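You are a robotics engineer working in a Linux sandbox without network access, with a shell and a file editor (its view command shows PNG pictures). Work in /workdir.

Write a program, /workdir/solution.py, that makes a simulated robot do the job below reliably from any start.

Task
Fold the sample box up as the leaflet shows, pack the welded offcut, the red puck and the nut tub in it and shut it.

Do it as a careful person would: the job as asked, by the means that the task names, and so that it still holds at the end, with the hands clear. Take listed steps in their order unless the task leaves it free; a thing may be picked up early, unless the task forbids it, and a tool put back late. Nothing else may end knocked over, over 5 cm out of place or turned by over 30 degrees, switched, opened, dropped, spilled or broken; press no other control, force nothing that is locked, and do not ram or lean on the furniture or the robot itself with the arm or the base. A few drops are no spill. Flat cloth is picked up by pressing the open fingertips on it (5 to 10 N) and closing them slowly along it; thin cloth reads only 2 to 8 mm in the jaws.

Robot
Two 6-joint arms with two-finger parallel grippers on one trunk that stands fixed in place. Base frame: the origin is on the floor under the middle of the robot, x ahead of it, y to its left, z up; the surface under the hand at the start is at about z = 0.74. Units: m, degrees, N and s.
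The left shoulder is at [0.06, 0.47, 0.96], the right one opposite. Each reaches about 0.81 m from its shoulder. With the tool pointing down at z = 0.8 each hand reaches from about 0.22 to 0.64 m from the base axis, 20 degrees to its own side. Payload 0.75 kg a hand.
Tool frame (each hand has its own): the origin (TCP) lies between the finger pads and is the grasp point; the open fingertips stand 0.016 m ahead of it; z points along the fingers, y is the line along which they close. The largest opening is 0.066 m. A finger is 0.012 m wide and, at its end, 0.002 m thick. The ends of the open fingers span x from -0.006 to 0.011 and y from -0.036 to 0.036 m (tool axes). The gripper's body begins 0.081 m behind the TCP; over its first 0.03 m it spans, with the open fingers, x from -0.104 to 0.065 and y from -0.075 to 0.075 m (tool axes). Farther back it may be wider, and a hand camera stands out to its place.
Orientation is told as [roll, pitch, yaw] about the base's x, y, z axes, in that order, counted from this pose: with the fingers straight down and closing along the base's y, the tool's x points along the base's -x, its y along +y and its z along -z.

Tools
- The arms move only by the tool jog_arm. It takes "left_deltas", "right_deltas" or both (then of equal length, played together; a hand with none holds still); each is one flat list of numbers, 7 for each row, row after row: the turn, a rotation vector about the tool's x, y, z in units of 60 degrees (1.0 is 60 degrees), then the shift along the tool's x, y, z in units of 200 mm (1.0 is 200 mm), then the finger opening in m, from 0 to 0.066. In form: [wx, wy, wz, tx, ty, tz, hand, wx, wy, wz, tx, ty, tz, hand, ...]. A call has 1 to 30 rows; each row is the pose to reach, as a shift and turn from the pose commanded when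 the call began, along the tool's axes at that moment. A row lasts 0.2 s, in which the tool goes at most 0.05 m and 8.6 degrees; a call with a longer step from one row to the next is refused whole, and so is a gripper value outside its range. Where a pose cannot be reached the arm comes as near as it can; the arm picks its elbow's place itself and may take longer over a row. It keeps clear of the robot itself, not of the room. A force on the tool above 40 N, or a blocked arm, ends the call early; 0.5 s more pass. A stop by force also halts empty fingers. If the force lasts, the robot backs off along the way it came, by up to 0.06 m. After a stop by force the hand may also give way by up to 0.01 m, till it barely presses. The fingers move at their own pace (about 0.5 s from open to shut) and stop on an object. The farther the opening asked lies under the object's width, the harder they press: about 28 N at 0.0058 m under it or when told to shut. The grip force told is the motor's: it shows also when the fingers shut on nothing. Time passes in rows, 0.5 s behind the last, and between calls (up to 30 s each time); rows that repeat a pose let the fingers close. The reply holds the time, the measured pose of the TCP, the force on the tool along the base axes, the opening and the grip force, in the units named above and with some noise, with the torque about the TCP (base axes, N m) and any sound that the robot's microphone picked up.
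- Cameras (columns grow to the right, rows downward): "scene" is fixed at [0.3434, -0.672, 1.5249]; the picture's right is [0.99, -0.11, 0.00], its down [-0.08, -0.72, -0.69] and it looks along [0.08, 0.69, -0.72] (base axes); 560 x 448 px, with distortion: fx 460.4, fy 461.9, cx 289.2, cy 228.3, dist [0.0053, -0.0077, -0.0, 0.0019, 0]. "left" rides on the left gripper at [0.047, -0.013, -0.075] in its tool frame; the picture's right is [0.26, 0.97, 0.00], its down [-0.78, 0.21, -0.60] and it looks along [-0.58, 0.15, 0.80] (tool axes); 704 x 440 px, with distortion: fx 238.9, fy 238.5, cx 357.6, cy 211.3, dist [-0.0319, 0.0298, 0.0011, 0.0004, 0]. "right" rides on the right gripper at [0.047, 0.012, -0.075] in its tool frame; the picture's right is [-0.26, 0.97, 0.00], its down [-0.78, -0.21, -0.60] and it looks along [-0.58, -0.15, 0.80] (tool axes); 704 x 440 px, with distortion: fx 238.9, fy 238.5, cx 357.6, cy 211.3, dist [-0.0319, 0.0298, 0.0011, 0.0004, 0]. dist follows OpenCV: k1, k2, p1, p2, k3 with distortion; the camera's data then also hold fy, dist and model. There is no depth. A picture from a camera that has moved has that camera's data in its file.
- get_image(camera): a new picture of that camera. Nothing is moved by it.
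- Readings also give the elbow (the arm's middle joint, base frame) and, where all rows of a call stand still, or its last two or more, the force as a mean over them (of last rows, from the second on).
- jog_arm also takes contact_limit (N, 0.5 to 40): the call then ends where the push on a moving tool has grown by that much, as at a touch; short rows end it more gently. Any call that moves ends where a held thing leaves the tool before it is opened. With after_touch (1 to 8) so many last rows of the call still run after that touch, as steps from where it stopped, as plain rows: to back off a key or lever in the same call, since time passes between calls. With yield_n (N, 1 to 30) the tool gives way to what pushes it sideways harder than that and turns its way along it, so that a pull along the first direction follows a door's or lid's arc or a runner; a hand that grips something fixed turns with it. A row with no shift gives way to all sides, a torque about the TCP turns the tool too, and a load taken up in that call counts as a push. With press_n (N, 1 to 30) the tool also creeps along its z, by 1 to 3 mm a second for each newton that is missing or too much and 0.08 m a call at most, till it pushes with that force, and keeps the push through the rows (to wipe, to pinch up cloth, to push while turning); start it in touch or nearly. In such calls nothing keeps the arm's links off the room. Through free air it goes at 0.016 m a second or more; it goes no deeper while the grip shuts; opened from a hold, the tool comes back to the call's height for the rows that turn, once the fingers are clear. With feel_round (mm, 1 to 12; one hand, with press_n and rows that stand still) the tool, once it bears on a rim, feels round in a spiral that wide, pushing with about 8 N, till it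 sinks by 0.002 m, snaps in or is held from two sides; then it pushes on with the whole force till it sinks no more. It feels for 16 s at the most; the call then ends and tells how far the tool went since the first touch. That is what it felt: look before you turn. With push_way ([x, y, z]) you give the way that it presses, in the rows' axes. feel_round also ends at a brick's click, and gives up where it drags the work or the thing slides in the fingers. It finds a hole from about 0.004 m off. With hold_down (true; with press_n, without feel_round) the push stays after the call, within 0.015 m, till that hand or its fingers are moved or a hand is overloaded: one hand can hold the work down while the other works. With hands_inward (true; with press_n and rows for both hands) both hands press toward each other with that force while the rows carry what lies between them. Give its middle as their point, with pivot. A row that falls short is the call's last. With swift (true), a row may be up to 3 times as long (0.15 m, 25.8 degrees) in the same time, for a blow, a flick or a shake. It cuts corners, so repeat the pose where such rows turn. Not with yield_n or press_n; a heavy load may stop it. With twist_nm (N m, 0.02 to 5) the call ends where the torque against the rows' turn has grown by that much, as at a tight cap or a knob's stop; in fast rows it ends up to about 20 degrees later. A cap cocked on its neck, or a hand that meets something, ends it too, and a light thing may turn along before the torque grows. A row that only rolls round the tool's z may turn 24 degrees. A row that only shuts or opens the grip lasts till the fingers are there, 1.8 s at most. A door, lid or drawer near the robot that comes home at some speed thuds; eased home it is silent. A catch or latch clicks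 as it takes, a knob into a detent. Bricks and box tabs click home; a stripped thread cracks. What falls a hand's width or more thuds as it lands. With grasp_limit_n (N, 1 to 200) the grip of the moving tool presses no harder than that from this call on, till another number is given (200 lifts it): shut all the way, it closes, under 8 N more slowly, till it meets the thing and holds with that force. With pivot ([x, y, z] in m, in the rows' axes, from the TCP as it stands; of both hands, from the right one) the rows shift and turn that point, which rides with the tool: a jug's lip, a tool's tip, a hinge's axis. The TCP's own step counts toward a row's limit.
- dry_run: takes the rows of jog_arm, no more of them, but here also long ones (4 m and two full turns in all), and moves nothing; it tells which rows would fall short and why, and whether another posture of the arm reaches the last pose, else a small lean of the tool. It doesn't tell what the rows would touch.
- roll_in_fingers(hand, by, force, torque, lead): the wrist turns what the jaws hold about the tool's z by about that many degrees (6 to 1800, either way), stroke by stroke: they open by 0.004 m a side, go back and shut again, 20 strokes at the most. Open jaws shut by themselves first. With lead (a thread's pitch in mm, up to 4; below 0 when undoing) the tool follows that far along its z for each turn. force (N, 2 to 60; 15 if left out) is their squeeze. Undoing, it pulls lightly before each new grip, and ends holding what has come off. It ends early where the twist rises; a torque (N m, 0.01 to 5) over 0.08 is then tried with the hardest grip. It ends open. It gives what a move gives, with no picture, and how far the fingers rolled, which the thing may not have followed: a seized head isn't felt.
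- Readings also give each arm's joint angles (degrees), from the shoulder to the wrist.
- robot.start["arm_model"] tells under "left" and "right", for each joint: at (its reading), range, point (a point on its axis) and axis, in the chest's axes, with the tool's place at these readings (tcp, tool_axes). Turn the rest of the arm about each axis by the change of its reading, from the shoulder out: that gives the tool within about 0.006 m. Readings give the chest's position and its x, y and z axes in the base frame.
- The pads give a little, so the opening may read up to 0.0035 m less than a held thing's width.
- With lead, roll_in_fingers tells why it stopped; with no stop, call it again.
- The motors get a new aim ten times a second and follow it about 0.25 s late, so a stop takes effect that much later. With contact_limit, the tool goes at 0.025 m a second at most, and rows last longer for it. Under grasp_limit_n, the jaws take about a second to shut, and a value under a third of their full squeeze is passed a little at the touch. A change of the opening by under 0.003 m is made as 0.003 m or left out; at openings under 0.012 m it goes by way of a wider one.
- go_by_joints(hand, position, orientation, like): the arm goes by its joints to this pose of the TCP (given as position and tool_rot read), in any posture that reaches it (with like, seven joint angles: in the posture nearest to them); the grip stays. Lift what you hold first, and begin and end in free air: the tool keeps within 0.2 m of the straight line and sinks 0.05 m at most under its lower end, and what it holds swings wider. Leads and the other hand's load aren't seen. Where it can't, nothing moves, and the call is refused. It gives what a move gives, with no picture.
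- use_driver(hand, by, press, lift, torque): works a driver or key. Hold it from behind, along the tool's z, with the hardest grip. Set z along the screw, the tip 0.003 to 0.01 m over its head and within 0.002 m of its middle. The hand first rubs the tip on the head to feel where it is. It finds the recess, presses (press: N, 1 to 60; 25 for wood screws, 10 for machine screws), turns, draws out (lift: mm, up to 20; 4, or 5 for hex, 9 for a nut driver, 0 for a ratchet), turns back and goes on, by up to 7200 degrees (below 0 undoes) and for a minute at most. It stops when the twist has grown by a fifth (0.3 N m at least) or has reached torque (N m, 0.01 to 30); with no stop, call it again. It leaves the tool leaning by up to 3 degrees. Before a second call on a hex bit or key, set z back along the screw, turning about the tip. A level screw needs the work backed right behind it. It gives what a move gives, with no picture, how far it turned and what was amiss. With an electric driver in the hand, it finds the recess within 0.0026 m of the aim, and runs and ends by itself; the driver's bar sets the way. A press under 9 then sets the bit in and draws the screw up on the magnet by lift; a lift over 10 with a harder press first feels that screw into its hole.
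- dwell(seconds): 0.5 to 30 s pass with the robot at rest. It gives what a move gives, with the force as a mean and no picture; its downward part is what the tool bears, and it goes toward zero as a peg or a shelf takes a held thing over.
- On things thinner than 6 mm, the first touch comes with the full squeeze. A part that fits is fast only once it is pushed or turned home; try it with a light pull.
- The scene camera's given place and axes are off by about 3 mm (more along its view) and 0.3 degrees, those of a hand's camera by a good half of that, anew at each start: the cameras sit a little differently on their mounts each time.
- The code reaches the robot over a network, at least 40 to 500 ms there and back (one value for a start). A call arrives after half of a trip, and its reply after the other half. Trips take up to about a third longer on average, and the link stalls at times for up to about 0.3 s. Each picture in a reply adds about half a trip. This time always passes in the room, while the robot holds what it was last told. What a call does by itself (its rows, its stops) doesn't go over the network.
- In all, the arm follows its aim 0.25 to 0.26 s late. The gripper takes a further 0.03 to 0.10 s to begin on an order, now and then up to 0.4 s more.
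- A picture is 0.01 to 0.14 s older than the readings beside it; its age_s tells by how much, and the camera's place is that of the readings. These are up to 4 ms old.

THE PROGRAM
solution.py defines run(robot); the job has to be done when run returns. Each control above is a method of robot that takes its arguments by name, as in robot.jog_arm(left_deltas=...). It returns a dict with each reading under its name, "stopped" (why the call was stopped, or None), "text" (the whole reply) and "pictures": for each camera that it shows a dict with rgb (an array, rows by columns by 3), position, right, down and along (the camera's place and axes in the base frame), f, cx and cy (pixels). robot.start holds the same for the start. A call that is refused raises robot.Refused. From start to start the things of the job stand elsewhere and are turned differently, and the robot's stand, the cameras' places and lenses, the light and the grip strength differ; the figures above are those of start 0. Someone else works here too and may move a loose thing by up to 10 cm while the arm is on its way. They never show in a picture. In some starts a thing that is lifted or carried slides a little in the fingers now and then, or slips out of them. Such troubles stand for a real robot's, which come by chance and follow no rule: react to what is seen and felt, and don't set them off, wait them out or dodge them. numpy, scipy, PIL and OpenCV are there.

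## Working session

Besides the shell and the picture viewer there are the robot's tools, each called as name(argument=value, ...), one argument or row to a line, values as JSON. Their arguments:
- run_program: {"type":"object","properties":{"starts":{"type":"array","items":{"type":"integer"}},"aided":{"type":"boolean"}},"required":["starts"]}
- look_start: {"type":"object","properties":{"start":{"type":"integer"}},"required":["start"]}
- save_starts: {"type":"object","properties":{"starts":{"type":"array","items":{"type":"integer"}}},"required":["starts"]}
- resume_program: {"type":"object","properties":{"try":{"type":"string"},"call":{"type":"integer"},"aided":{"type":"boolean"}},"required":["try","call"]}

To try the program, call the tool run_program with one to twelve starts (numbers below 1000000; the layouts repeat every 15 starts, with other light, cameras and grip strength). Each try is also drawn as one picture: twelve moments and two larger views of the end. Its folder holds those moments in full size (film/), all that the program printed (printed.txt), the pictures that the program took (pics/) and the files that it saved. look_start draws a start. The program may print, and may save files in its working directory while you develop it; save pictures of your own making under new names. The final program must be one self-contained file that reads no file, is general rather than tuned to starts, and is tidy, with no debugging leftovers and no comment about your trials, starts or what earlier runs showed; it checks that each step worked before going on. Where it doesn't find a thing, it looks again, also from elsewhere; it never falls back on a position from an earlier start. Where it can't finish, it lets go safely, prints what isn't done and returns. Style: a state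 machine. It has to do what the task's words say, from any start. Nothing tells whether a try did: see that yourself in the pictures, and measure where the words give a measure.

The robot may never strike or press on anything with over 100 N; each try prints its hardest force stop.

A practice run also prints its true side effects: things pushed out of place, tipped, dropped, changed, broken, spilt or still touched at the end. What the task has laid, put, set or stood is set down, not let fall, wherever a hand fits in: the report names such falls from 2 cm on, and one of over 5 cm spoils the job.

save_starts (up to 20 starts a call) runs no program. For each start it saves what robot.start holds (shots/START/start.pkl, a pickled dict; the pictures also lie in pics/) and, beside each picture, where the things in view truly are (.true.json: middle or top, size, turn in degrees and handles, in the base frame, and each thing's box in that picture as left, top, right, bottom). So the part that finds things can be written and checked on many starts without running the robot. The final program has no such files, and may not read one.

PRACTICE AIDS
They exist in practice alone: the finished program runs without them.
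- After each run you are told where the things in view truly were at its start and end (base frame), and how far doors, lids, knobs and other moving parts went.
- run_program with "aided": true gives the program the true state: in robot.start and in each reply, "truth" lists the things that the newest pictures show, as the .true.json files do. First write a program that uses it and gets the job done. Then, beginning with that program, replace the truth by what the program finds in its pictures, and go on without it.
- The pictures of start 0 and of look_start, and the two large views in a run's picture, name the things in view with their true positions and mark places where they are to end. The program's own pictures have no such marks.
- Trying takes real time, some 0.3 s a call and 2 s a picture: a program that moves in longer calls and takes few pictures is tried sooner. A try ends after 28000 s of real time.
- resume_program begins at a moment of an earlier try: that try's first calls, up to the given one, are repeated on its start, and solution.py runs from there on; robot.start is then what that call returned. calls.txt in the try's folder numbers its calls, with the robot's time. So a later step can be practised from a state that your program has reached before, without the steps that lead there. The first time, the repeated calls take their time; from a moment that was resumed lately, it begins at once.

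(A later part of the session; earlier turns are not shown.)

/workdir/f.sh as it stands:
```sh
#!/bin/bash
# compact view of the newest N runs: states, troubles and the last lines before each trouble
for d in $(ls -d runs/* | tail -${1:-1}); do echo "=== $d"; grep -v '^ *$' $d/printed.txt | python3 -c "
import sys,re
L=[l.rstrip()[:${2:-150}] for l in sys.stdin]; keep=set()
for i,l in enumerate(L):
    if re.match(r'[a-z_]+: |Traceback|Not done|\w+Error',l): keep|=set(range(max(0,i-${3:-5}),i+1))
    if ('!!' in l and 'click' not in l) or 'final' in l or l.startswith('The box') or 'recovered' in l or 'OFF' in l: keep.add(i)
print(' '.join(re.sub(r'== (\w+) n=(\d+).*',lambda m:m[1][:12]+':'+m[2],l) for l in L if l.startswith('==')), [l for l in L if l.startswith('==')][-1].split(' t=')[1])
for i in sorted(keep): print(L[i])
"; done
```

run_program(
  starts=[51,48,54,59,49,55],
  aided=true,
)

```text
start 51: the program ran to its end; ended at 704 s after 362 calls; force stops 0; side effects: none; picture: runs/077_start51/film.png
truly, at the start (base frame, m): sample box middle [0.429, -0.058, 0.741], turned 32.0 degrees; welded offcut middle [0.474, -0.252, 0.751], turned -65.0 degrees; sample box inside top [0.428, -0.057, 0.743], turned 32.0 degrees; red puck middle [0.51, -0.323, 0.75], turned 6.0 degrees; nut tub middle [0.406, 0.322, 0.753], turned -2.0 degrees; sample box lid middle [0.35, 0.069, 0.741], turned to -0.0 degrees (shut 90.0, open 0.0); sample box lid flap middle [0.314, 0.127, 0.741], turned to 0.0 degrees (shut 90.0, open 0.0); sample box back wall middle [0.388, 0.008, 0.741], turned to -0.0 degrees (shut 90.0, open 0.0); sample box left lid wing middle [0.27, 0.022, 0.741], turned to 0.0 degrees (shut 90.0, open 0.0); sample box right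 lid wing middle [0.427, 0.12, 0.741], turned to 0.0 degrees (shut 90.0, open 0.0); sample box left front ear middle [0.384, -0.179, 0.741], turned to 0.0 degrees (shut 90.0, open 0.0); sample box left back ear middle [0.302, -0.047, 0.741], turned to 0.0 degrees (shut 90.0, open 0.0); sample box right back ear middle [0.475, 0.061, 0.741], turned to 0.0 degrees (shut 90.0, open 0.0); sample box inner wall middle [0.494, -0.161, 0.741], turned to 0.0 degrees (shut 90.0, open 0.0); sample box wall top middle [0.482, -0.143, 0.741], turned to -0.0 degrees (shut 90.0, open 0.0); sample box front wall middle [0.471, -0.124, 0.741], turned to -0.0 degrees (shut 90.0, open 0.0)
truly, at the end (base frame, m): sample box middle [0.416, 0.021, 0.741], turned 7.0 degrees; sample box inside top [0.416, 0.023, 0.743], turned 7.0 degrees; red puck middle [0.51, -0.323, 0.75], turned 6.0 degrees; nut tub middle [0.406, 0.322, 0.753], turned -2.0 degrees; sample box right back ear middle [0.491, 0.108, 0.76], turned to -0.3 degrees (shut 90.0, open 0.0); sample box right side middle [0.5, 0.031, 0.76], turned to 88.7 degrees (shut 90.0, open 0.0); sample box wall top middle [0.423, -0.034, 0.779], turned to 81.1 degrees (shut 90.0, open 0.0); sample box inner wall middle [0.423, -0.03, 0.761], turned to 97.7 degrees (shut 90.0, open 0.0); sample box front wall middle [0.423, -0.037, 0.76], turned to 89.2 degrees (shut 90.0, open 0.0); sample box left front ear middle [0.361, -0.041, 0.761], turned to 89.4 degrees (shut 90.0, open 0.0); sample box right front ear middle [0.484, -0.027, 0.76], turned to 89.4 degrees (shut 90.0, open 0.0); sample box back wall middle [0.407, 0.099, 0.742], turned to 0.0 degrees (shut 90.0, open 0.0); sample box left side middle [0.332, 0.012, 0.76], turned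 to 88.1 degrees (shut 90.0, open 0.0); sample box right lid wing middle [0.491, 0.184, 0.744], turned to 8.9 degrees (shut 90.0, open 0.0); sample box lid middle [0.399, 0.171, 0.742], turned to -0.0 degrees (shut 90.0, open 0.0); sample box left back ear middle [0.324, 0.088, 0.76], turned to 0.2 degrees (shut 90.0, open 0.0)
truly, parts that move: sample box lid turns from 90 (shut) to 0 (open) degrees: -0 at the start, -0.1 to 8.8 on the way, -0 at the end; sample box lid flap turns from 90 (shut) to 0 (open) degrees: 0 at the start, 0 to 0 on the way, 0 at the end; sample box back wall turns from 90 (shut) to 0 (open) degrees: -0 at the start, -5.1 to 12 on the way, 0 at the end; sample box left lid wing turns from 90 (shut) to 0 (open) degrees: 0 at the start, 0 to 46.7 on the way, 10.2 at the end; sample box right lid wing turns from 90 (shut) to 0 (open) degrees: 0 at the start, 0 to 42.3 on the way, 8.9 at the end; sample box left front ear turns from 90 (shut) to 0 (open) degrees: 0 at the start, -49.3 to 146.2 on the way, 89.4 at the end; sample box left back ear turns from 90 (shut) to 0 (open) degrees: 0 at the start, -8.6 to 0.5 on the way, 0.2 at the end; sample box right back ear turns from 90 (shut) to 0 (open) degrees: 0 at the start, -0.4 to 1.4 on the way, -0.3 at the end

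start 48: the program ran to its end; ended at 695 s after 356 calls; force stops 0; side effects: none; picture: runs/077_start48/film.png
truly, at the start (base frame, m): sample box middle [0.378, -0.015, 0.741], turned -14.0 degrees; welded offcut middle [0.29, -0.258, 0.751], turned -110.0 degrees; sample box inside top [0.378, -0.014, 0.743], turned -14.0 degrees; red puck middle [0.565, -0.258, 0.75], turned 38.0 degrees; nut tub middle [0.324, 0.311, 0.753], turned -18.0 degrees; sample box inner wall middle [0.349, -0.133, 0.741], turned to 0.0 degrees (shut 90.0, open 0.0); sample box wall top middle [0.354, -0.112, 0.741], turned to -0.0 degrees (shut 90.0, open 0.0); sample box front wall middle [0.359, -0.091, 0.741], turned to -0.0 degrees (shut 90.0, open 0.0); sample box right front ear middle [0.458, -0.116, 0.741], turned to -0.0 degrees (shut 90.0, open 0.0); sample box left back ear middle [0.297, 0.084, 0.741], turned to 0.0 degrees (shut 90.0, open 0.0); sample box left lid wing middle [0.324, 0.155, 0.741], turned to 0.0 degrees (shut 90.0, open 0.0); sample box left side middle [0.278, 0.009, 0.741], turned to 0.0 degrees (shut 90.0, open 0.0); sample box left front ear middle [0.26, -0.067, 0.741], turned to 0.0 degrees (shut 90.0, open 0.0); sample box back wall middle [0.396, 0.06, 0.741], turned to -0.0 degrees (shut 90.0, open 0.0); sample box lid middle [0.414, 0.131, 0.741], turned to -0.0 degrees (shut 90.0, open 0.0); sample box right side middle [0.477, -0.04, 0.741], turned to 0.0 degrees (shut 90.0, open 0.0)
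truly, at the end (base frame, m): sample box middle [0.409, 0.014, 0.741], turned 8.0 degrees; welded offcut middle [0.29, -0.258, 0.751], turned -110.0 degrees; sample box inside top [0.408, 0.016, 0.743], turned 8.0 degrees; red puck middle [0.565, -0.258, 0.75], turned 38.0 degrees; nut tub middle [0.324, 0.311, 0.753], turned -18.0 degrees; sample box right back ear middle [0.481, 0.103, 0.76], turned to -0.5 degrees (shut 90.0, open 0.0); sample box right side middle [0.492, 0.027, 0.76], turned to 88.2 degrees (shut 90.0, open 0.0); sample box wall top middle [0.417, -0.041, 0.779], turned to 81.5 degrees (shut 90.0, open 0.0); sample box inner wall middle [0.416, -0.037, 0.761], turned to 97.3 degrees (shut 90.0, open 0.0); sample box front wall middle [0.417, -0.044, 0.76], turned to 89.2 degrees (shut 90.0, open 0.0); sample box right front ear middle [0.478, -0.032, 0.761], turned to 89.4 degrees (shut 90.0, open 0.0); sample box left side middle [0.325, 0.002, 0.76], turned to 88.1 degrees (shut 90.0, open 0.0); sample box back wall middle [0.397, 0.091, 0.742], turned to 0.0 degrees (shut 90.0, open 0.0); sample box right lid wing middle [0.478, 0.179, 0.744], turned to 8.8 degrees (shut 90.0, open 0.0); sample box lid middle [0.387, 0.163, 0.742], turned to -0.0 degrees (shut 90.0, open 0.0); sample box left back ear middle [0.314, 0.079, 0.76], turned to 0.2 degrees (shut 90.0, open 0.0)
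truly, parts that move: sample box inner wall turns from 90 (shut) to 0 (open) degrees: 0 at the start, -1.1 to 109 on the way, 97.3 at the end; sample box wall top turns from 90 (shut) to 0 (open) degrees: -0 at the start, -1.2 to 97.7 on the way, 81.5 at the end; sample box front wall turns from 90 (shut) to 0 (open) degrees: -0 at the start, -0 to 92 on the way, 89.2 at the end; sample box right front ear turns from 90 (shut) to 0 (open) degrees: -0 at the start, -4.1 to 157.3 on the way, 89.4 at the end; sample box left back ear turns from 90 (shut) to 0 (open) degrees: 0 at the start, -14.5 to 1 on the way, 0.2 at the end; sample box left lid wing turns from 90 (shut) to 0 (open) degrees: 0 at the start, 0 to 48.8 on the way, 9.1 at the end; sample box left side turns from 90 (shut) to 0 (open) degrees: 0 at the start, -1.6 to 141.4 on the way, 88.1 at the end; sample box left front ear turns from 90 (shut) to 0 (open) degrees: 0 at the start, -43.9 to 151.4 on the way, 89.4 at the end

start 54: the program ran to its end; ended at 919 s after 494 calls; force stops 2, the hardest at 41 N; side effects: none; picture: runs/077_start54/film.png
truly, at the start (base frame, m): sample box middle [0.453, 0.092, 0.741], turned -162.0 degrees; welded offcut middle [0.422, -0.229, 0.751], turned -126.0 degrees; sample box inside top [0.454, 0.091, 0.743], turned -162.0 degrees; red puck middle [0.487, -0.407, 0.75], turned -43.0 degrees; nut tub middle [0.321, 0.301, 0.753], turned 2.0 degrees; sample box wall top middle [0.422, 0.187, 0.741], turned to -0.0 degrees (shut 90.0, open 0.0); sample box inner wall middle [0.415, 0.208, 0.741], turned to 0.0 degrees (shut 90.0, open 0.0); sample box front wall middle [0.429, 0.166, 0.741], turned to -0.0 degrees (shut 90.0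, open 0.0); sample box right front ear middle [0.331, 0.135, 0.741], turned to -0.0 degrees (shut 90.0, open 0.0); sample box right side middle [0.356, 0.06, 0.741], turned to 0.0 degrees (shut 90.0, open 0.0); sample box left front ear middle [0.526, 0.199, 0.741], turned to 0.0 degrees (shut 90.0, open 0.0); sample box left side middle [0.551, 0.125, 0.741], turned to 0.0 degrees (shut 90.0, open 0.0); sample box back wall middle [0.478, 0.019, 0.741], turned to -0.0 degrees (shut 90.0, open 0.0); sample box right back ear middle [0.38, -0.013, 0.741], turned to 0.0 degrees (shut 90.0, open 0.0); sample box right lid wing middle [0.413, -0.082, 0.741], turned to 0.0 degrees (shut 90.0, open 0.0); sample box left back ear middle [0.574, 0.051, 0.741], turned to 0.0 degrees (shut 90.0, open 0.0)
truly, at the end (base frame, m): sample box middle [0.405, -0.052, 0.742], turned -175.0 degrees; welded offcut middle [0.462, -0.312, 0.751], turned -139.0 degrees; sample box inside top [0.405, -0.054, 0.743], turned -175.0 degrees; red puck middle [0.487, -0.407, 0.75], turned -43.0 degrees; nut tub middle [0.321, 0.301, 0.753], turned 2.0 degrees; sample box lid flap middle [0.425, -0.269, 0.742], turned to 0.0 degrees (shut 90.0, open 0.0); sample box right lid wing middle [0.326, -0.213, 0.744], turned to 9.2 degrees (shut 90.0, open 0.0); sample box lid middle [0.419, -0.202, 0.742], turned to 0.2 degrees (shut 90.0, open 0.0); sample box right back ear middle [0.323, -0.137, 0.759], turned to 0.4 degrees (shut 90.0, open 0.0); sample box back wall middle [0.412, -0.13, 0.742], turned to -0.0 degrees (shut 90.0, open 0.0); sample box left lid wing middle [0.511, -0.196, 0.744], turned to 8.7 degrees (shut 90.0, open 0.0); sample box right side middle [0.315, -0.06, 0.759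], turned to 72.0 degrees (shut 90.0, open 0.0); sample box left back ear middle [0.501, -0.12, 0.759], turned to 1.4 degrees (shut 90.0, open 0.0); sample box wall top middle [0.397, 0.03, 0.775], turned to 27.5 degrees (shut 90.0, open 0.0); sample box inner wall middle [0.398, 0.016, 0.789], turned to 60.9 degrees (shut 90.0, open 0.0); sample box front wall middle [0.398, 0.018, 0.756], turned to 53.0 degrees (shut 90.0, open 0.0)
truly, parts that move: sample box wall top turns from 90 (shut) to 0 (open) degrees: -0 at the start, -1 to 60.4 on the way, 27.5 at the end; sample box inner wall turns from 90 (shut) to 0 (open) degrees: 0 at the start, -0.9 to 119 on the way, 60.9 at the end; sample box front wall turns from 90 (shut) to 0 (open) degrees: -0 at the start, -0 to 92.1 on the way, 53 at the end; sample box right front ear turns from 90 (shut) to 0 (open) degrees: -0 at the start, -38 to 154.9 on the way, 79.3 at the end; sample box right side turns from 90 (shut) to 0 (open) degrees: 0 at the start, -2 to 138.9 on the way, 72 at the end; sample box left front ear turns from 90 (shut) to 0 (open) degrees: 0 at the start, 0 to 165.7 on the way, 84.9 at the end; sample box left side turns from 90 (shut) to 0 (open) degrees: 0 at the start, 0 to 133.9 on the way, 69.4 at the end; sample box back wall turns from 90 (shut) to 0 (open) degrees: -0 at the start, -5.9 to 13 on the way, -0 at the end

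start 59: the program ran to its end; ended at 803 s after 402 calls; force stops 1, the hardest at 40 N; side effects: none; picture: runs/077_start59/film.png
truly, at the start (base frame, m): sample box middle [0.405, -0.04, 0.741], turned -19.0 degrees; welded offcut middle [0.337, -0.244, 0.751], turned 103.0 degrees; sample box inside top [0.406, -0.039, 0.743], turned -19.0 degrees; red puck middle [0.446, -0.245, 0.75], turned 137.0 degrees; nut tub middle [0.442, 0.289, 0.753], turned -36.0 degrees; sample box left lid wing middle [0.368, 0.134, 0.741], turned to 0.0 degrees (shut 90.0, open 0.0); sample box lid middle [0.455, 0.101, 0.741], turned to -0.0 degrees (shut 90.0, open 0.0); sample box lid flap middle [0.478, 0.165, 0.741], turned to 0.0 degrees (shut 90.0, open 0.0); sample box left back ear middle [0.334, 0.066, 0.741], turned to 0.0 degrees (shut 90.0, open 0.0); sample box back wall middle [0.431, 0.033, 0.741], turned to -0.0 degrees (shut 90.0, open 0.0); sample box right lid wing middle [0.544, 0.073, 0.741], turned to 0.0 degrees (shut 90.0, open 0.0); sample box left side middle [0.308, -0.006, 0.741], turned to 0.0 degrees (shut 90.0, open 0.0); sample box right back ear middle [0.527, -0.002, 0.741], turned to 0.0 degrees (shut 90.0, open 0.0); sample box inner wall middle [0.365, -0.155, 0.741], turned to 0.0 degrees (shut 90.0, open 0.0); sample box right side middle [0.502, -0.075, 0.741], turned to 0.0 degrees (shut 90.0, open 0.0); sample box wall top middle [0.372, -0.134, 0.741], turned to -0.0 degrees (shut 90.0, open 0.0)
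truly, at the end (base frame, m): sample box middle [0.418, 0.012, 0.742], turned 9.0 degrees; welded offcut middle [0.337, -0.244, 0.751], turned 103.0 degrees; sample box inside top [0.418, 0.014, 0.743], turned 9.0 degrees; red puck middle [0.446, -0.245, 0.75], turned 137.0 degrees; nut tub middle [0.443, 0.299, 0.753], turned -31.0 degrees; sample box lid flap middle [0.384, 0.228, 0.742], turned to 0.1 degrees (shut 90.0, open 0.0); sample box left lid wing middle [0.302, 0.149, 0.744], turned to 10.1 degrees (shut 90.0, open 0.0); sample box lid middle [0.394, 0.161, 0.742], turned to -0.0 degrees (shut 90.0, open 0.0); sample box right lid wing middle [0.485, 0.178, 0.743], turned to 8.4 degrees (shut 90.0, open 0.0); sample box inner wall middle [0.433, -0.082, 0.791], turned to 1.2 degrees (shut 90.0, open 0.0); sample box left back ear middle [0.317, 0.074, 0.759], turned to 0.1 degrees (shut 90.0, open 0.0); sample box back wall middle [0.406, 0.089, 0.742], turned to 0.0 degrees (shut 90.0, open 0.0); sample box left front ear middle [0.359, -0.059, 0.766], turned to 75.2 degrees (shut 90.0, open 0.0); sample box wall top middle [0.431, -0.072, 0.772], turned to 12.8 degrees (shut 90.0, open 0.0); sample box right back ear middle [0.494, 0.102, 0.759], turned to -0.4 degrees (shut 90.0, open 0.0); sample box front wall middle [0.429, -0.058, 0.756], turned to 48.6 degrees (shut 90.0, open 0.0)
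truly, parts that move: sample box left lid wing turns from 90 (shut) to 0 (open) degrees: 0 at the start, 0 to 47.6 on the way, 10.1 at the end; sample box lid turns from 90 (shut) to 0 (open) degrees: -0 at the start, -0 to 5.5 on the way, -0 at the end; sample box lid flap turns from 90 (shut) to 0 (open) degrees: 0 at the start, 0 to 0.1 on the way, 0.1 at the end; sample box left back ear turns from 90 (shut) to 0 (open) degrees: 0 at the start, -8.2 to 0.6 on the way, 0.1 at the end; sample box back wall turns from 90 (shut) to 0 (open) degrees: -0 at the start, -5.2 to 13.4 on the way, 0 at the end; sample box right lid wing turns from 90 (shut) to 0 (open) degrees: 0 at the start, 0 to 41.2 on the way, 8.4 at the end; sample box left side turns from 90 (shut) to 0 (open) degrees: 0 at the start, -2 to 138.4 on the way, 71.8 at the end; sample box right back ear turns from 90 (shut) to 0 (open) degrees: 0 at the start, -5 to 6.3 on the way, -0.4 at the end

start 49: the program ran to its end; ended at 922 s after 390 calls; force stops 0; side effects: none; picture: runs/077_start49/film.png
truly, at the start (base frame, m): sample box middle [0.493, 0.041, 0.741], turned 152.0 degrees; welded offcut middle [0.383, -0.331, 0.751], turned -176.0 degrees; sample box inside top [0.492, 0.039, 0.743], turned 152.0 degrees; red puck middle [0.606, -0.334, 0.75], turned 151.0 degrees; nut tub middle [0.398, 0.272, 0.753], turned -37.0 degrees; sample box lid flap middle [0.389, -0.152, 0.741], turned to 0.0 degrees (shut 90.0, open 0.0); sample box right side middle [0.402, 0.089, 0.741], turned to 0.0 degrees (shut 90.0, open 0.0); sample box right back ear middle [0.366, 0.021, 0.741], turned to 0.0 degrees (shut 90.0, open 0.0); sample box left lid wing middle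 [0.502, -0.138, 0.741], turned to 0.0 degrees (shut 90.0, open 0.0); sample box right front ear middle [0.44, 0.158, 0.741], turned to 0.0 degrees (shut 90.0, open 0.0); sample box lid middle [0.421, -0.092, 0.741], turned to -0.0 degrees (shut 90.0, open 0.0); sample box right lid wing middle [0.339, -0.05, 0.741], turned to 0.0 degrees (shut 90.0, open 0.0); sample box back wall middle [0.456, -0.028, 0.741], turned to -0.0 degrees (shut 90.0, open 0.0); sample box front wall middle [0.53, 0.109, 0.741], turned to -0.0 degrees (shut 90.0, open 0.0); sample box left back ear middle [0.546, -0.076, 0.741], turned to 0.0 degrees (shut 90.0, open 0.0); sample box wall top middle [0.54, 0.128, 0.741], turned to -0.0 degrees (shut 90.0, open 0.0)
truly, at the end (base frame, m): sample box middle [0.422, -0.025, 0.742], turned 175.0 degrees; welded offcut middle [0.383, -0.331, 0.751], turned -176.0 degrees; sample box inside top [0.422, -0.026, 0.743], turned 175.0 degrees; red puck middle [0.606, -0.334, 0.75], turned 151.0 degrees; nut tub middle [0.398, 0.272, 0.753], turned -37.0 degrees; sample box lid flap middle [0.403, -0.242, 0.742], turned to 0.0 degrees (shut 90.0, open 0.0); sample box right lid wing middle [0.316, -0.169, 0.744], turned to 9.5 degrees (shut 90.0, open 0.0); sample box lid middle [0.409, -0.174, 0.742], turned to 0.0 degrees (shut 90.0, open 0.0); sample box right back ear middle [0.327, -0.094, 0.759], turned to 0.1 degrees (shut 90.0, open 0.0); sample box left lid wing middle [0.501, -0.185, 0.743], turned to 7.8 degrees (shut 90.0, open 0.0); sample box back wall middle [0.415, -0.102, 0.742], turned to -0.1 degrees (shut 90.0, open 0.0); sample box left back ear middle [0.505, -0.109, 0.759], turned to -1.1 degrees (shut 90.0, open 0.0);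 sample box inner wall middle [0.428, 0.043, 0.792], turned to 19.9 degrees (shut 90.0, open 0.0); sample box wall top middle [0.429, 0.056, 0.774], turned to 56.1 degrees (shut 90.0, open 0.0); sample box front wall middle [0.428, 0.046, 0.756], turned to 52.4 degrees (shut 90.0, open 0.0); sample box right side middle [0.333, -0.017, 0.76], turned to 74.4 degrees (shut 90.0, open 0.0)
truly, parts that move: sample box lid flap turns from 90 (shut) to 0 (open) degrees: 0 at the start, 0 to 0 on the way, 0 at the end; sample box right side turns from 90 (shut) to 0 (open) degrees: 0 at the start, -1 to 141.4 on the way, 74.4 at the end; sample box right back ear turns from 90 (shut) to 0 (open) degrees: 0 at the start, -14.7 to 2 on the way, 0.1 at the end; sample box left lid wing turns from 90 (shut) to 0 (open) degrees: 0 at the start, 0 to 41.1 on the way, 7.8 at the end; sample box right front ear turns from 90 (shut) to 0 (open) degrees: 0 at the start, -47.6 to 149.5 on the way, 81.9 at the end; sample box lid turns from 90 (shut) to 0 (open) degrees: -0 at the start, -0.1 to 6.2 on the way, 0 at the end; sample box right lid wing turns from 90 (shut) to 0 (open) degrees: 0 at the start, 0 to 46.6 on the way, 9.5 at the end; sample box back wall turns from 90 (shut) to 0 (open) degrees: -0 at the start, -8 to 13.1 on the way, -0.1 at the end

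start 55: the program ran to its end; ended at 736 s after 392 calls; force stops 1, the hardest at 46 N; side effects: none; picture: runs/077_start55/film.png
truly, at the start (base frame, m): sample box middle [0.404, 0.152, 0.741], turned -160.0 degrees; welded offcut middle [0.351, -0.224, 0.751], turned 65.0 degrees; sample box inside top [0.405, 0.151, 0.743], turned -160.0 degrees; red puck middle [0.477, -0.282, 0.75], turned 1.0 degrees; nut tub middle [0.42, 0.345, 0.753], turned 13.0 degrees; sample box left front ear middle [0.474, 0.26, 0.741], turned to 0.0 degrees (shut 90.0, open 0.0); sample box wall top middle [0.371, 0.246, 0.741], turned to -0.0 degrees (shut 90.0, open 0.0); sample box inner wall middle [0.364, 0.266, 0.741], turned to 0.0 degrees (shut 90.0, open 0.0); sample box front wall middle [0.378, 0.226, 0.741], turned to -0.0 degrees (shut 90.0, open 0.0); sample box left side middle [0.501, 0.187, 0.741], turned to 0.0 degrees (shut 90.0, open 0.0); sample box right front ear middle [0.281, 0.192, 0.741], turned to -0.0 degrees (shut 90.0, open 0.0); sample box left back ear middle [0.526, 0.114, 0.741], turned to 0.0 degrees (shut 90.0, open 0.0); sample box right side middle [0.307, 0.118, 0.741], turned to 0.0 degrees (shut 90.0, open 0.0); sample box back wall middle [0.43, 0.079, 0.741], turned to -0.0 degrees (shut 90.0, open 0.0); sample box right lid wing middle [0.368, -0.023, 0.741], turned to 0.0 degrees (shut 90.0, open 0.0); sample box right back ear middle [0.334, 0.046, 0.741], turned to 0.0 degrees (shut 90.0, open 0.0)
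truly, at the end (base frame, m): sample box middle [0.417, -0.017, 0.741], turned 172.0 degrees; welded offcut middle [0.358, -0.3, 0.751], turned 66.0 degrees; sample box inside top [0.417, -0.019, 0.743], turned 172.0 degrees; nut tub middle [0.42, 0.345, 0.753], turned 13.0 degrees; sample box left side middle [0.5, -0.029, 0.76], turned to 89.2 degrees (shut 90.0, open 0.0); sample box left back ear middle [0.49, -0.105, 0.76], turned to 0.0 degrees (shut 90.0, open 0.0); sample box wall top middle [0.425, 0.038, 0.779], turned to 81.0 degrees (shut 90.0, open 0.0); sample box inner wall middle [0.424, 0.035, 0.761], turned to 97.7 degrees (shut 90.0, open 0.0); sample box front wall middle [0.425, 0.042, 0.76], turned to 89.2 degrees (shut 90.0, open 0.0); sample box left front ear middle [0.486, 0.03, 0.76], turned to 89.4 degrees (shut 90.0, open 0.0); sample box back wall middle [0.406, -0.094, 0.742], turned to 0.1 degrees (shut 90.0, open 0.0); sample box right side middle [0.333, -0.005, 0.76], turned to 88.1 degrees (shut 90.0, open 0.0); sample box left lid wing middle [0.488, -0.181, 0.744], turned to 8.5 degrees (shut 90.0, open 0.0); sample box lid middle [0.396, -0.166, 0.742], turned to -0.1 degrees (shut 90.0, open 0.0); sample box right back ear middle [0.322, -0.082, 0.76], turned to -0.8 degrees (shut 90.0, open 0.0); sample box lid flap middle [0.387, -0.233, 0.742], turned to 0.1 degrees (shut 90.0, open 0.0)
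truly, parts that move: sample box left front ear turns from 90 (shut) to 0 (open) degrees: 0 at the start, -0.1 to 157.2 on the way, 89.4 at the end; sample box wall top turns from 90 (shut) to 0 (open) degrees: -0 at the start, -1 to 97.3 on the way, 81 at the end; sample box inner wall turns from 90 (shut) to 0 (open) degrees: 0 at the start, -0.9 to 109.2 on the way, 97.7 at the end; sample box front wall turns from 90 (shut) to 0 (open) degrees: -0 at the start, -0 to 92.1 on the way, 89.2 at the end; sample box left side turns from 90 (shut) to 0 (open) degrees: 0 at the start, 0 to 134.1 on the way, 89.2 at the end; sample box right front ear turns from 90 (shut) to 0 (open) degrees: -0 at the start, -47.5 to 150.8 on the way, 89.4 at the end; sample box left back ear turns from 90 (shut) to 0 (open) degrees: 0 at the start, 0 to 6.6 on the way, 0 at the end; sample box right side turns from 90 (shut) to 0 (open) degrees: 0 at the start, -1 to 141.9 on the way, 88.1 at the end
```

```bash
cd /workdir; ./f.sh 6 150 3 | grep -v 'mid:'
```

```text
=== runs/077_start48
survey:0 clear_table:8 raise_handle:8 raise_sides:43 fold_front_e:225 roll_front_w:273 fold_back_ea:356 694 cpu=46
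=== runs/077_start49
survey:0 clear_table:8 raise_handle:8 raise_sides:41 fold_front_e:235 roll_front_w:296 recover:363 roll_front_w:376 give_up:385 906 cpu=76
[361] roll: front=88 top=98 |l e[-1 -1 -2] o34
[362] roll: |l e[-1 1 2] o30
   !! 363 stopped in row 1 (left hand): the held thing left the tool; the commanded pose is now the measured one
roll_front_wall: stopped in row 1 (left hand): the held thing left the tool; the commanded pose is now the measured one
[376] recovered: front=53 top=56 inner=20(50) S+=75(81) FE+=82(87) S-=73 FE-=84(95)
   look 378 0.44 0.62
[382] pinched: S-=90 box[423 -23 742 176] |r e[-2 2 3] o2
   look 385 0.05 -0.00
roll_front_wall: the box does not look as it should
== give_up n=385 t=906 cpu=76
Not done: roll front wall, and what follows it.
=== runs/077_start51
survey:0 clear_table:8 raise_handle:8 raise_sides:41 fold_front_e:225 roll_front_w:274 fold_back_ea:362 703 cpu=46
=== runs/077_start54
survey:0 clear_table:8 raise_handle:28 recover:59 raise_handle:70 raise_sides:70 recover:89 raise_sides:102 fold_front_e:314 roll_front_w:363 recover:446 roll_front_w:459 give_up:489 904 cpu=116
[52] rest: FE+=40
[58] stroke to 140: FE+=146 |l e[0 1 0] o10
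   !! 59 stopped in row 1 (left hand): the force on the tool passed its limit at 41 N (the readings are from after the stop); the commanded pose is no
raise_handle: stopped in row 1 (left hand): the force on the tool passed its limit at 41 N (the readings are from after the stop); the commanded pose 
[70] recovered: FE+=78 box[452 87 742 -160]
[84] pinched: FE+=90 |l e[-1 -1 0] o2
[88] pressed: |r e[-2 2 0] o0
   !! 89 stopped in row 14 (left hand): the held thing left the tool; the commanded pose is now the measured one
raise_sides: stopped in row 14 (left hand): the held thing left the tool; the commanded pose is now the measured one
[102] recovered: FE+=78
   look 443 0.44 0.48
  > press the tabs in room 30: [45 -54 42][0 0 -10]
   look 446 0.20 0.36
roll_front_wall: the box does not look as it should
[459] recovered: front=52 top=33(28) inner=67(123) S+=72(78) FE+=79(86) S-=69 FE-=85(99) box[414 -12 742 170]
       front=91.8 top=27.5 inner=60.9 [39 -49 34] [-86 40 6]
[488] roll: |l e[-4 3 9] o32
   !! 489 stopped in row 1 (left hand): the force on the tool passed its limit at 40 N (the readings are from after the stop); the commanded pose is n
roll_front_wall: stopped in row 1 (left hand): the force on the tool passed its limit at 40 N (the readings are from after the stop); the commanded po
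== give_up n=489 t=904 cpu=116
Not done: roll front wall, and what follows it.
=== runs/077_start55
survey:0 clear_table:8 raise_handle:25 recover:55 raise_handle:66 raise_sides:66 fold_front_e:256 roll_front_w:307 fold_back_ea:392 735 cpu=68
[47] rest: FE+=45
[54] stroke to 140: FE+=148 |l e[0 -1 0] o12
   !! 55 stopped in row 2 (left hand): the force on the tool passed its limit at 46 N (the readings are from after the stop); the commanded pose is no
raise_handle: stopped in row 2 (left hand): the force on the tool passed its limit at 46 N (the readings are from after the stop); the commanded pose 
[66] recovered: FE+=80
=== runs/077_start59
survey:0 clear_table:8 raise_handle:8 raise_sides:67 fold_front_e:266 roll_front_w:313 recover:365 roll_front_w:378 give_up:397 788 cpu=73
[363] roll: front=92 top=16 inner=12 FE+=107 FE-=95 |r e[6 -3 0] o66
[364] roll: top=30 inner=15 FE+=112 FE-=99 |r e[2 0 4] o66
   !! 365 stopped in row 1 (right hand): the force on the tool passed its limit at 40 N (the readings are from after the stop); the commanded pose is 
roll_front_wall: stopped in row 1 (right hand): the force on the tool passed its limit at 40 N (the readings are from after the stop); the commanded p
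[378] recovered: front=51 top=13(5) inner=1(8) S+=75 FE+=82 FE-=75 box[414 47 742 -1]
  > roll the front wall room 22: r 1 -10 [84 35 8][0 -5 -9]
[394] pinched: S+=90 FE+=86 |l e[1 2 3] o2
   look 397 0.06 0.01
roll_front_wall: the box does not look as it should
== give_up n=397 t=788 cpu=73
Not done: roll front wall, and what follows it.
```

```bash
cd /workdir; ls dev; wc -l dev/*.py
```

```text
__pycache__
aid.py
ba.py
ba2.py
ba_views.pkl
bot.py
build.py
cam.py
core.py
dry.py
fing.py
fing2.py
flat.py
head.py
job.py
kin.py
lg.py
lg2.py
lib.py
lid.py
m1.py
m2.py
m3.py
m4.py
m5.py
m6.py
mock.py
mont.py
q1.py
q2.py
q3.py
q4.py
q5.py
q6.py
q7.py
roll.py
sight.py
steps.py
steps_old.py
steps_v2.py
t1.py
t2.py
t3.py
t4.py
tq.py
true_start_pose.npy
ts.py
why.py
   104 dev/aid.py
    23 dev/ba.py
    55 dev/ba2.py
    95 dev/bot.py
    16 dev/build.py
    26 dev/cam.py
   841 dev/core.py
    16 dev/dry.py
    52 dev/fing.py
    18 dev/fing2.py
    40 dev/flat.py
    11 dev/head.py
   262 dev/job.py
    26 dev/kin.py
    13 dev/lg.py
    12 dev/lg2.py
    71 dev/lib.py
   241 dev/lid.py
    27 dev/m1.py
    34 dev/m2.py
     8 dev/m3.py
    11 dev/m4.py
    10 dev/m5.py
    12 dev/m6.py
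    56 dev/mock.py
    10 dev/mont.py
    16 dev/q1.py
    10 dev/q2.py
    17 dev/q3.py
    25 dev/q4.py
    17 dev/q5.py
     9 dev/q6.py
    16 dev/q7.py
    31 dev/roll.py
   259 dev/sight.py
   651 dev/steps.py
   236 dev/steps_old.py
   485 dev/steps_v2.py
     9 dev/t1.py
    11 dev/t2.py
    22 dev/t3.py
    16 dev/t4.py
    13 dev/tq.py
    29 dev/ts.py
    15 dev/why.py
  3977 total
```

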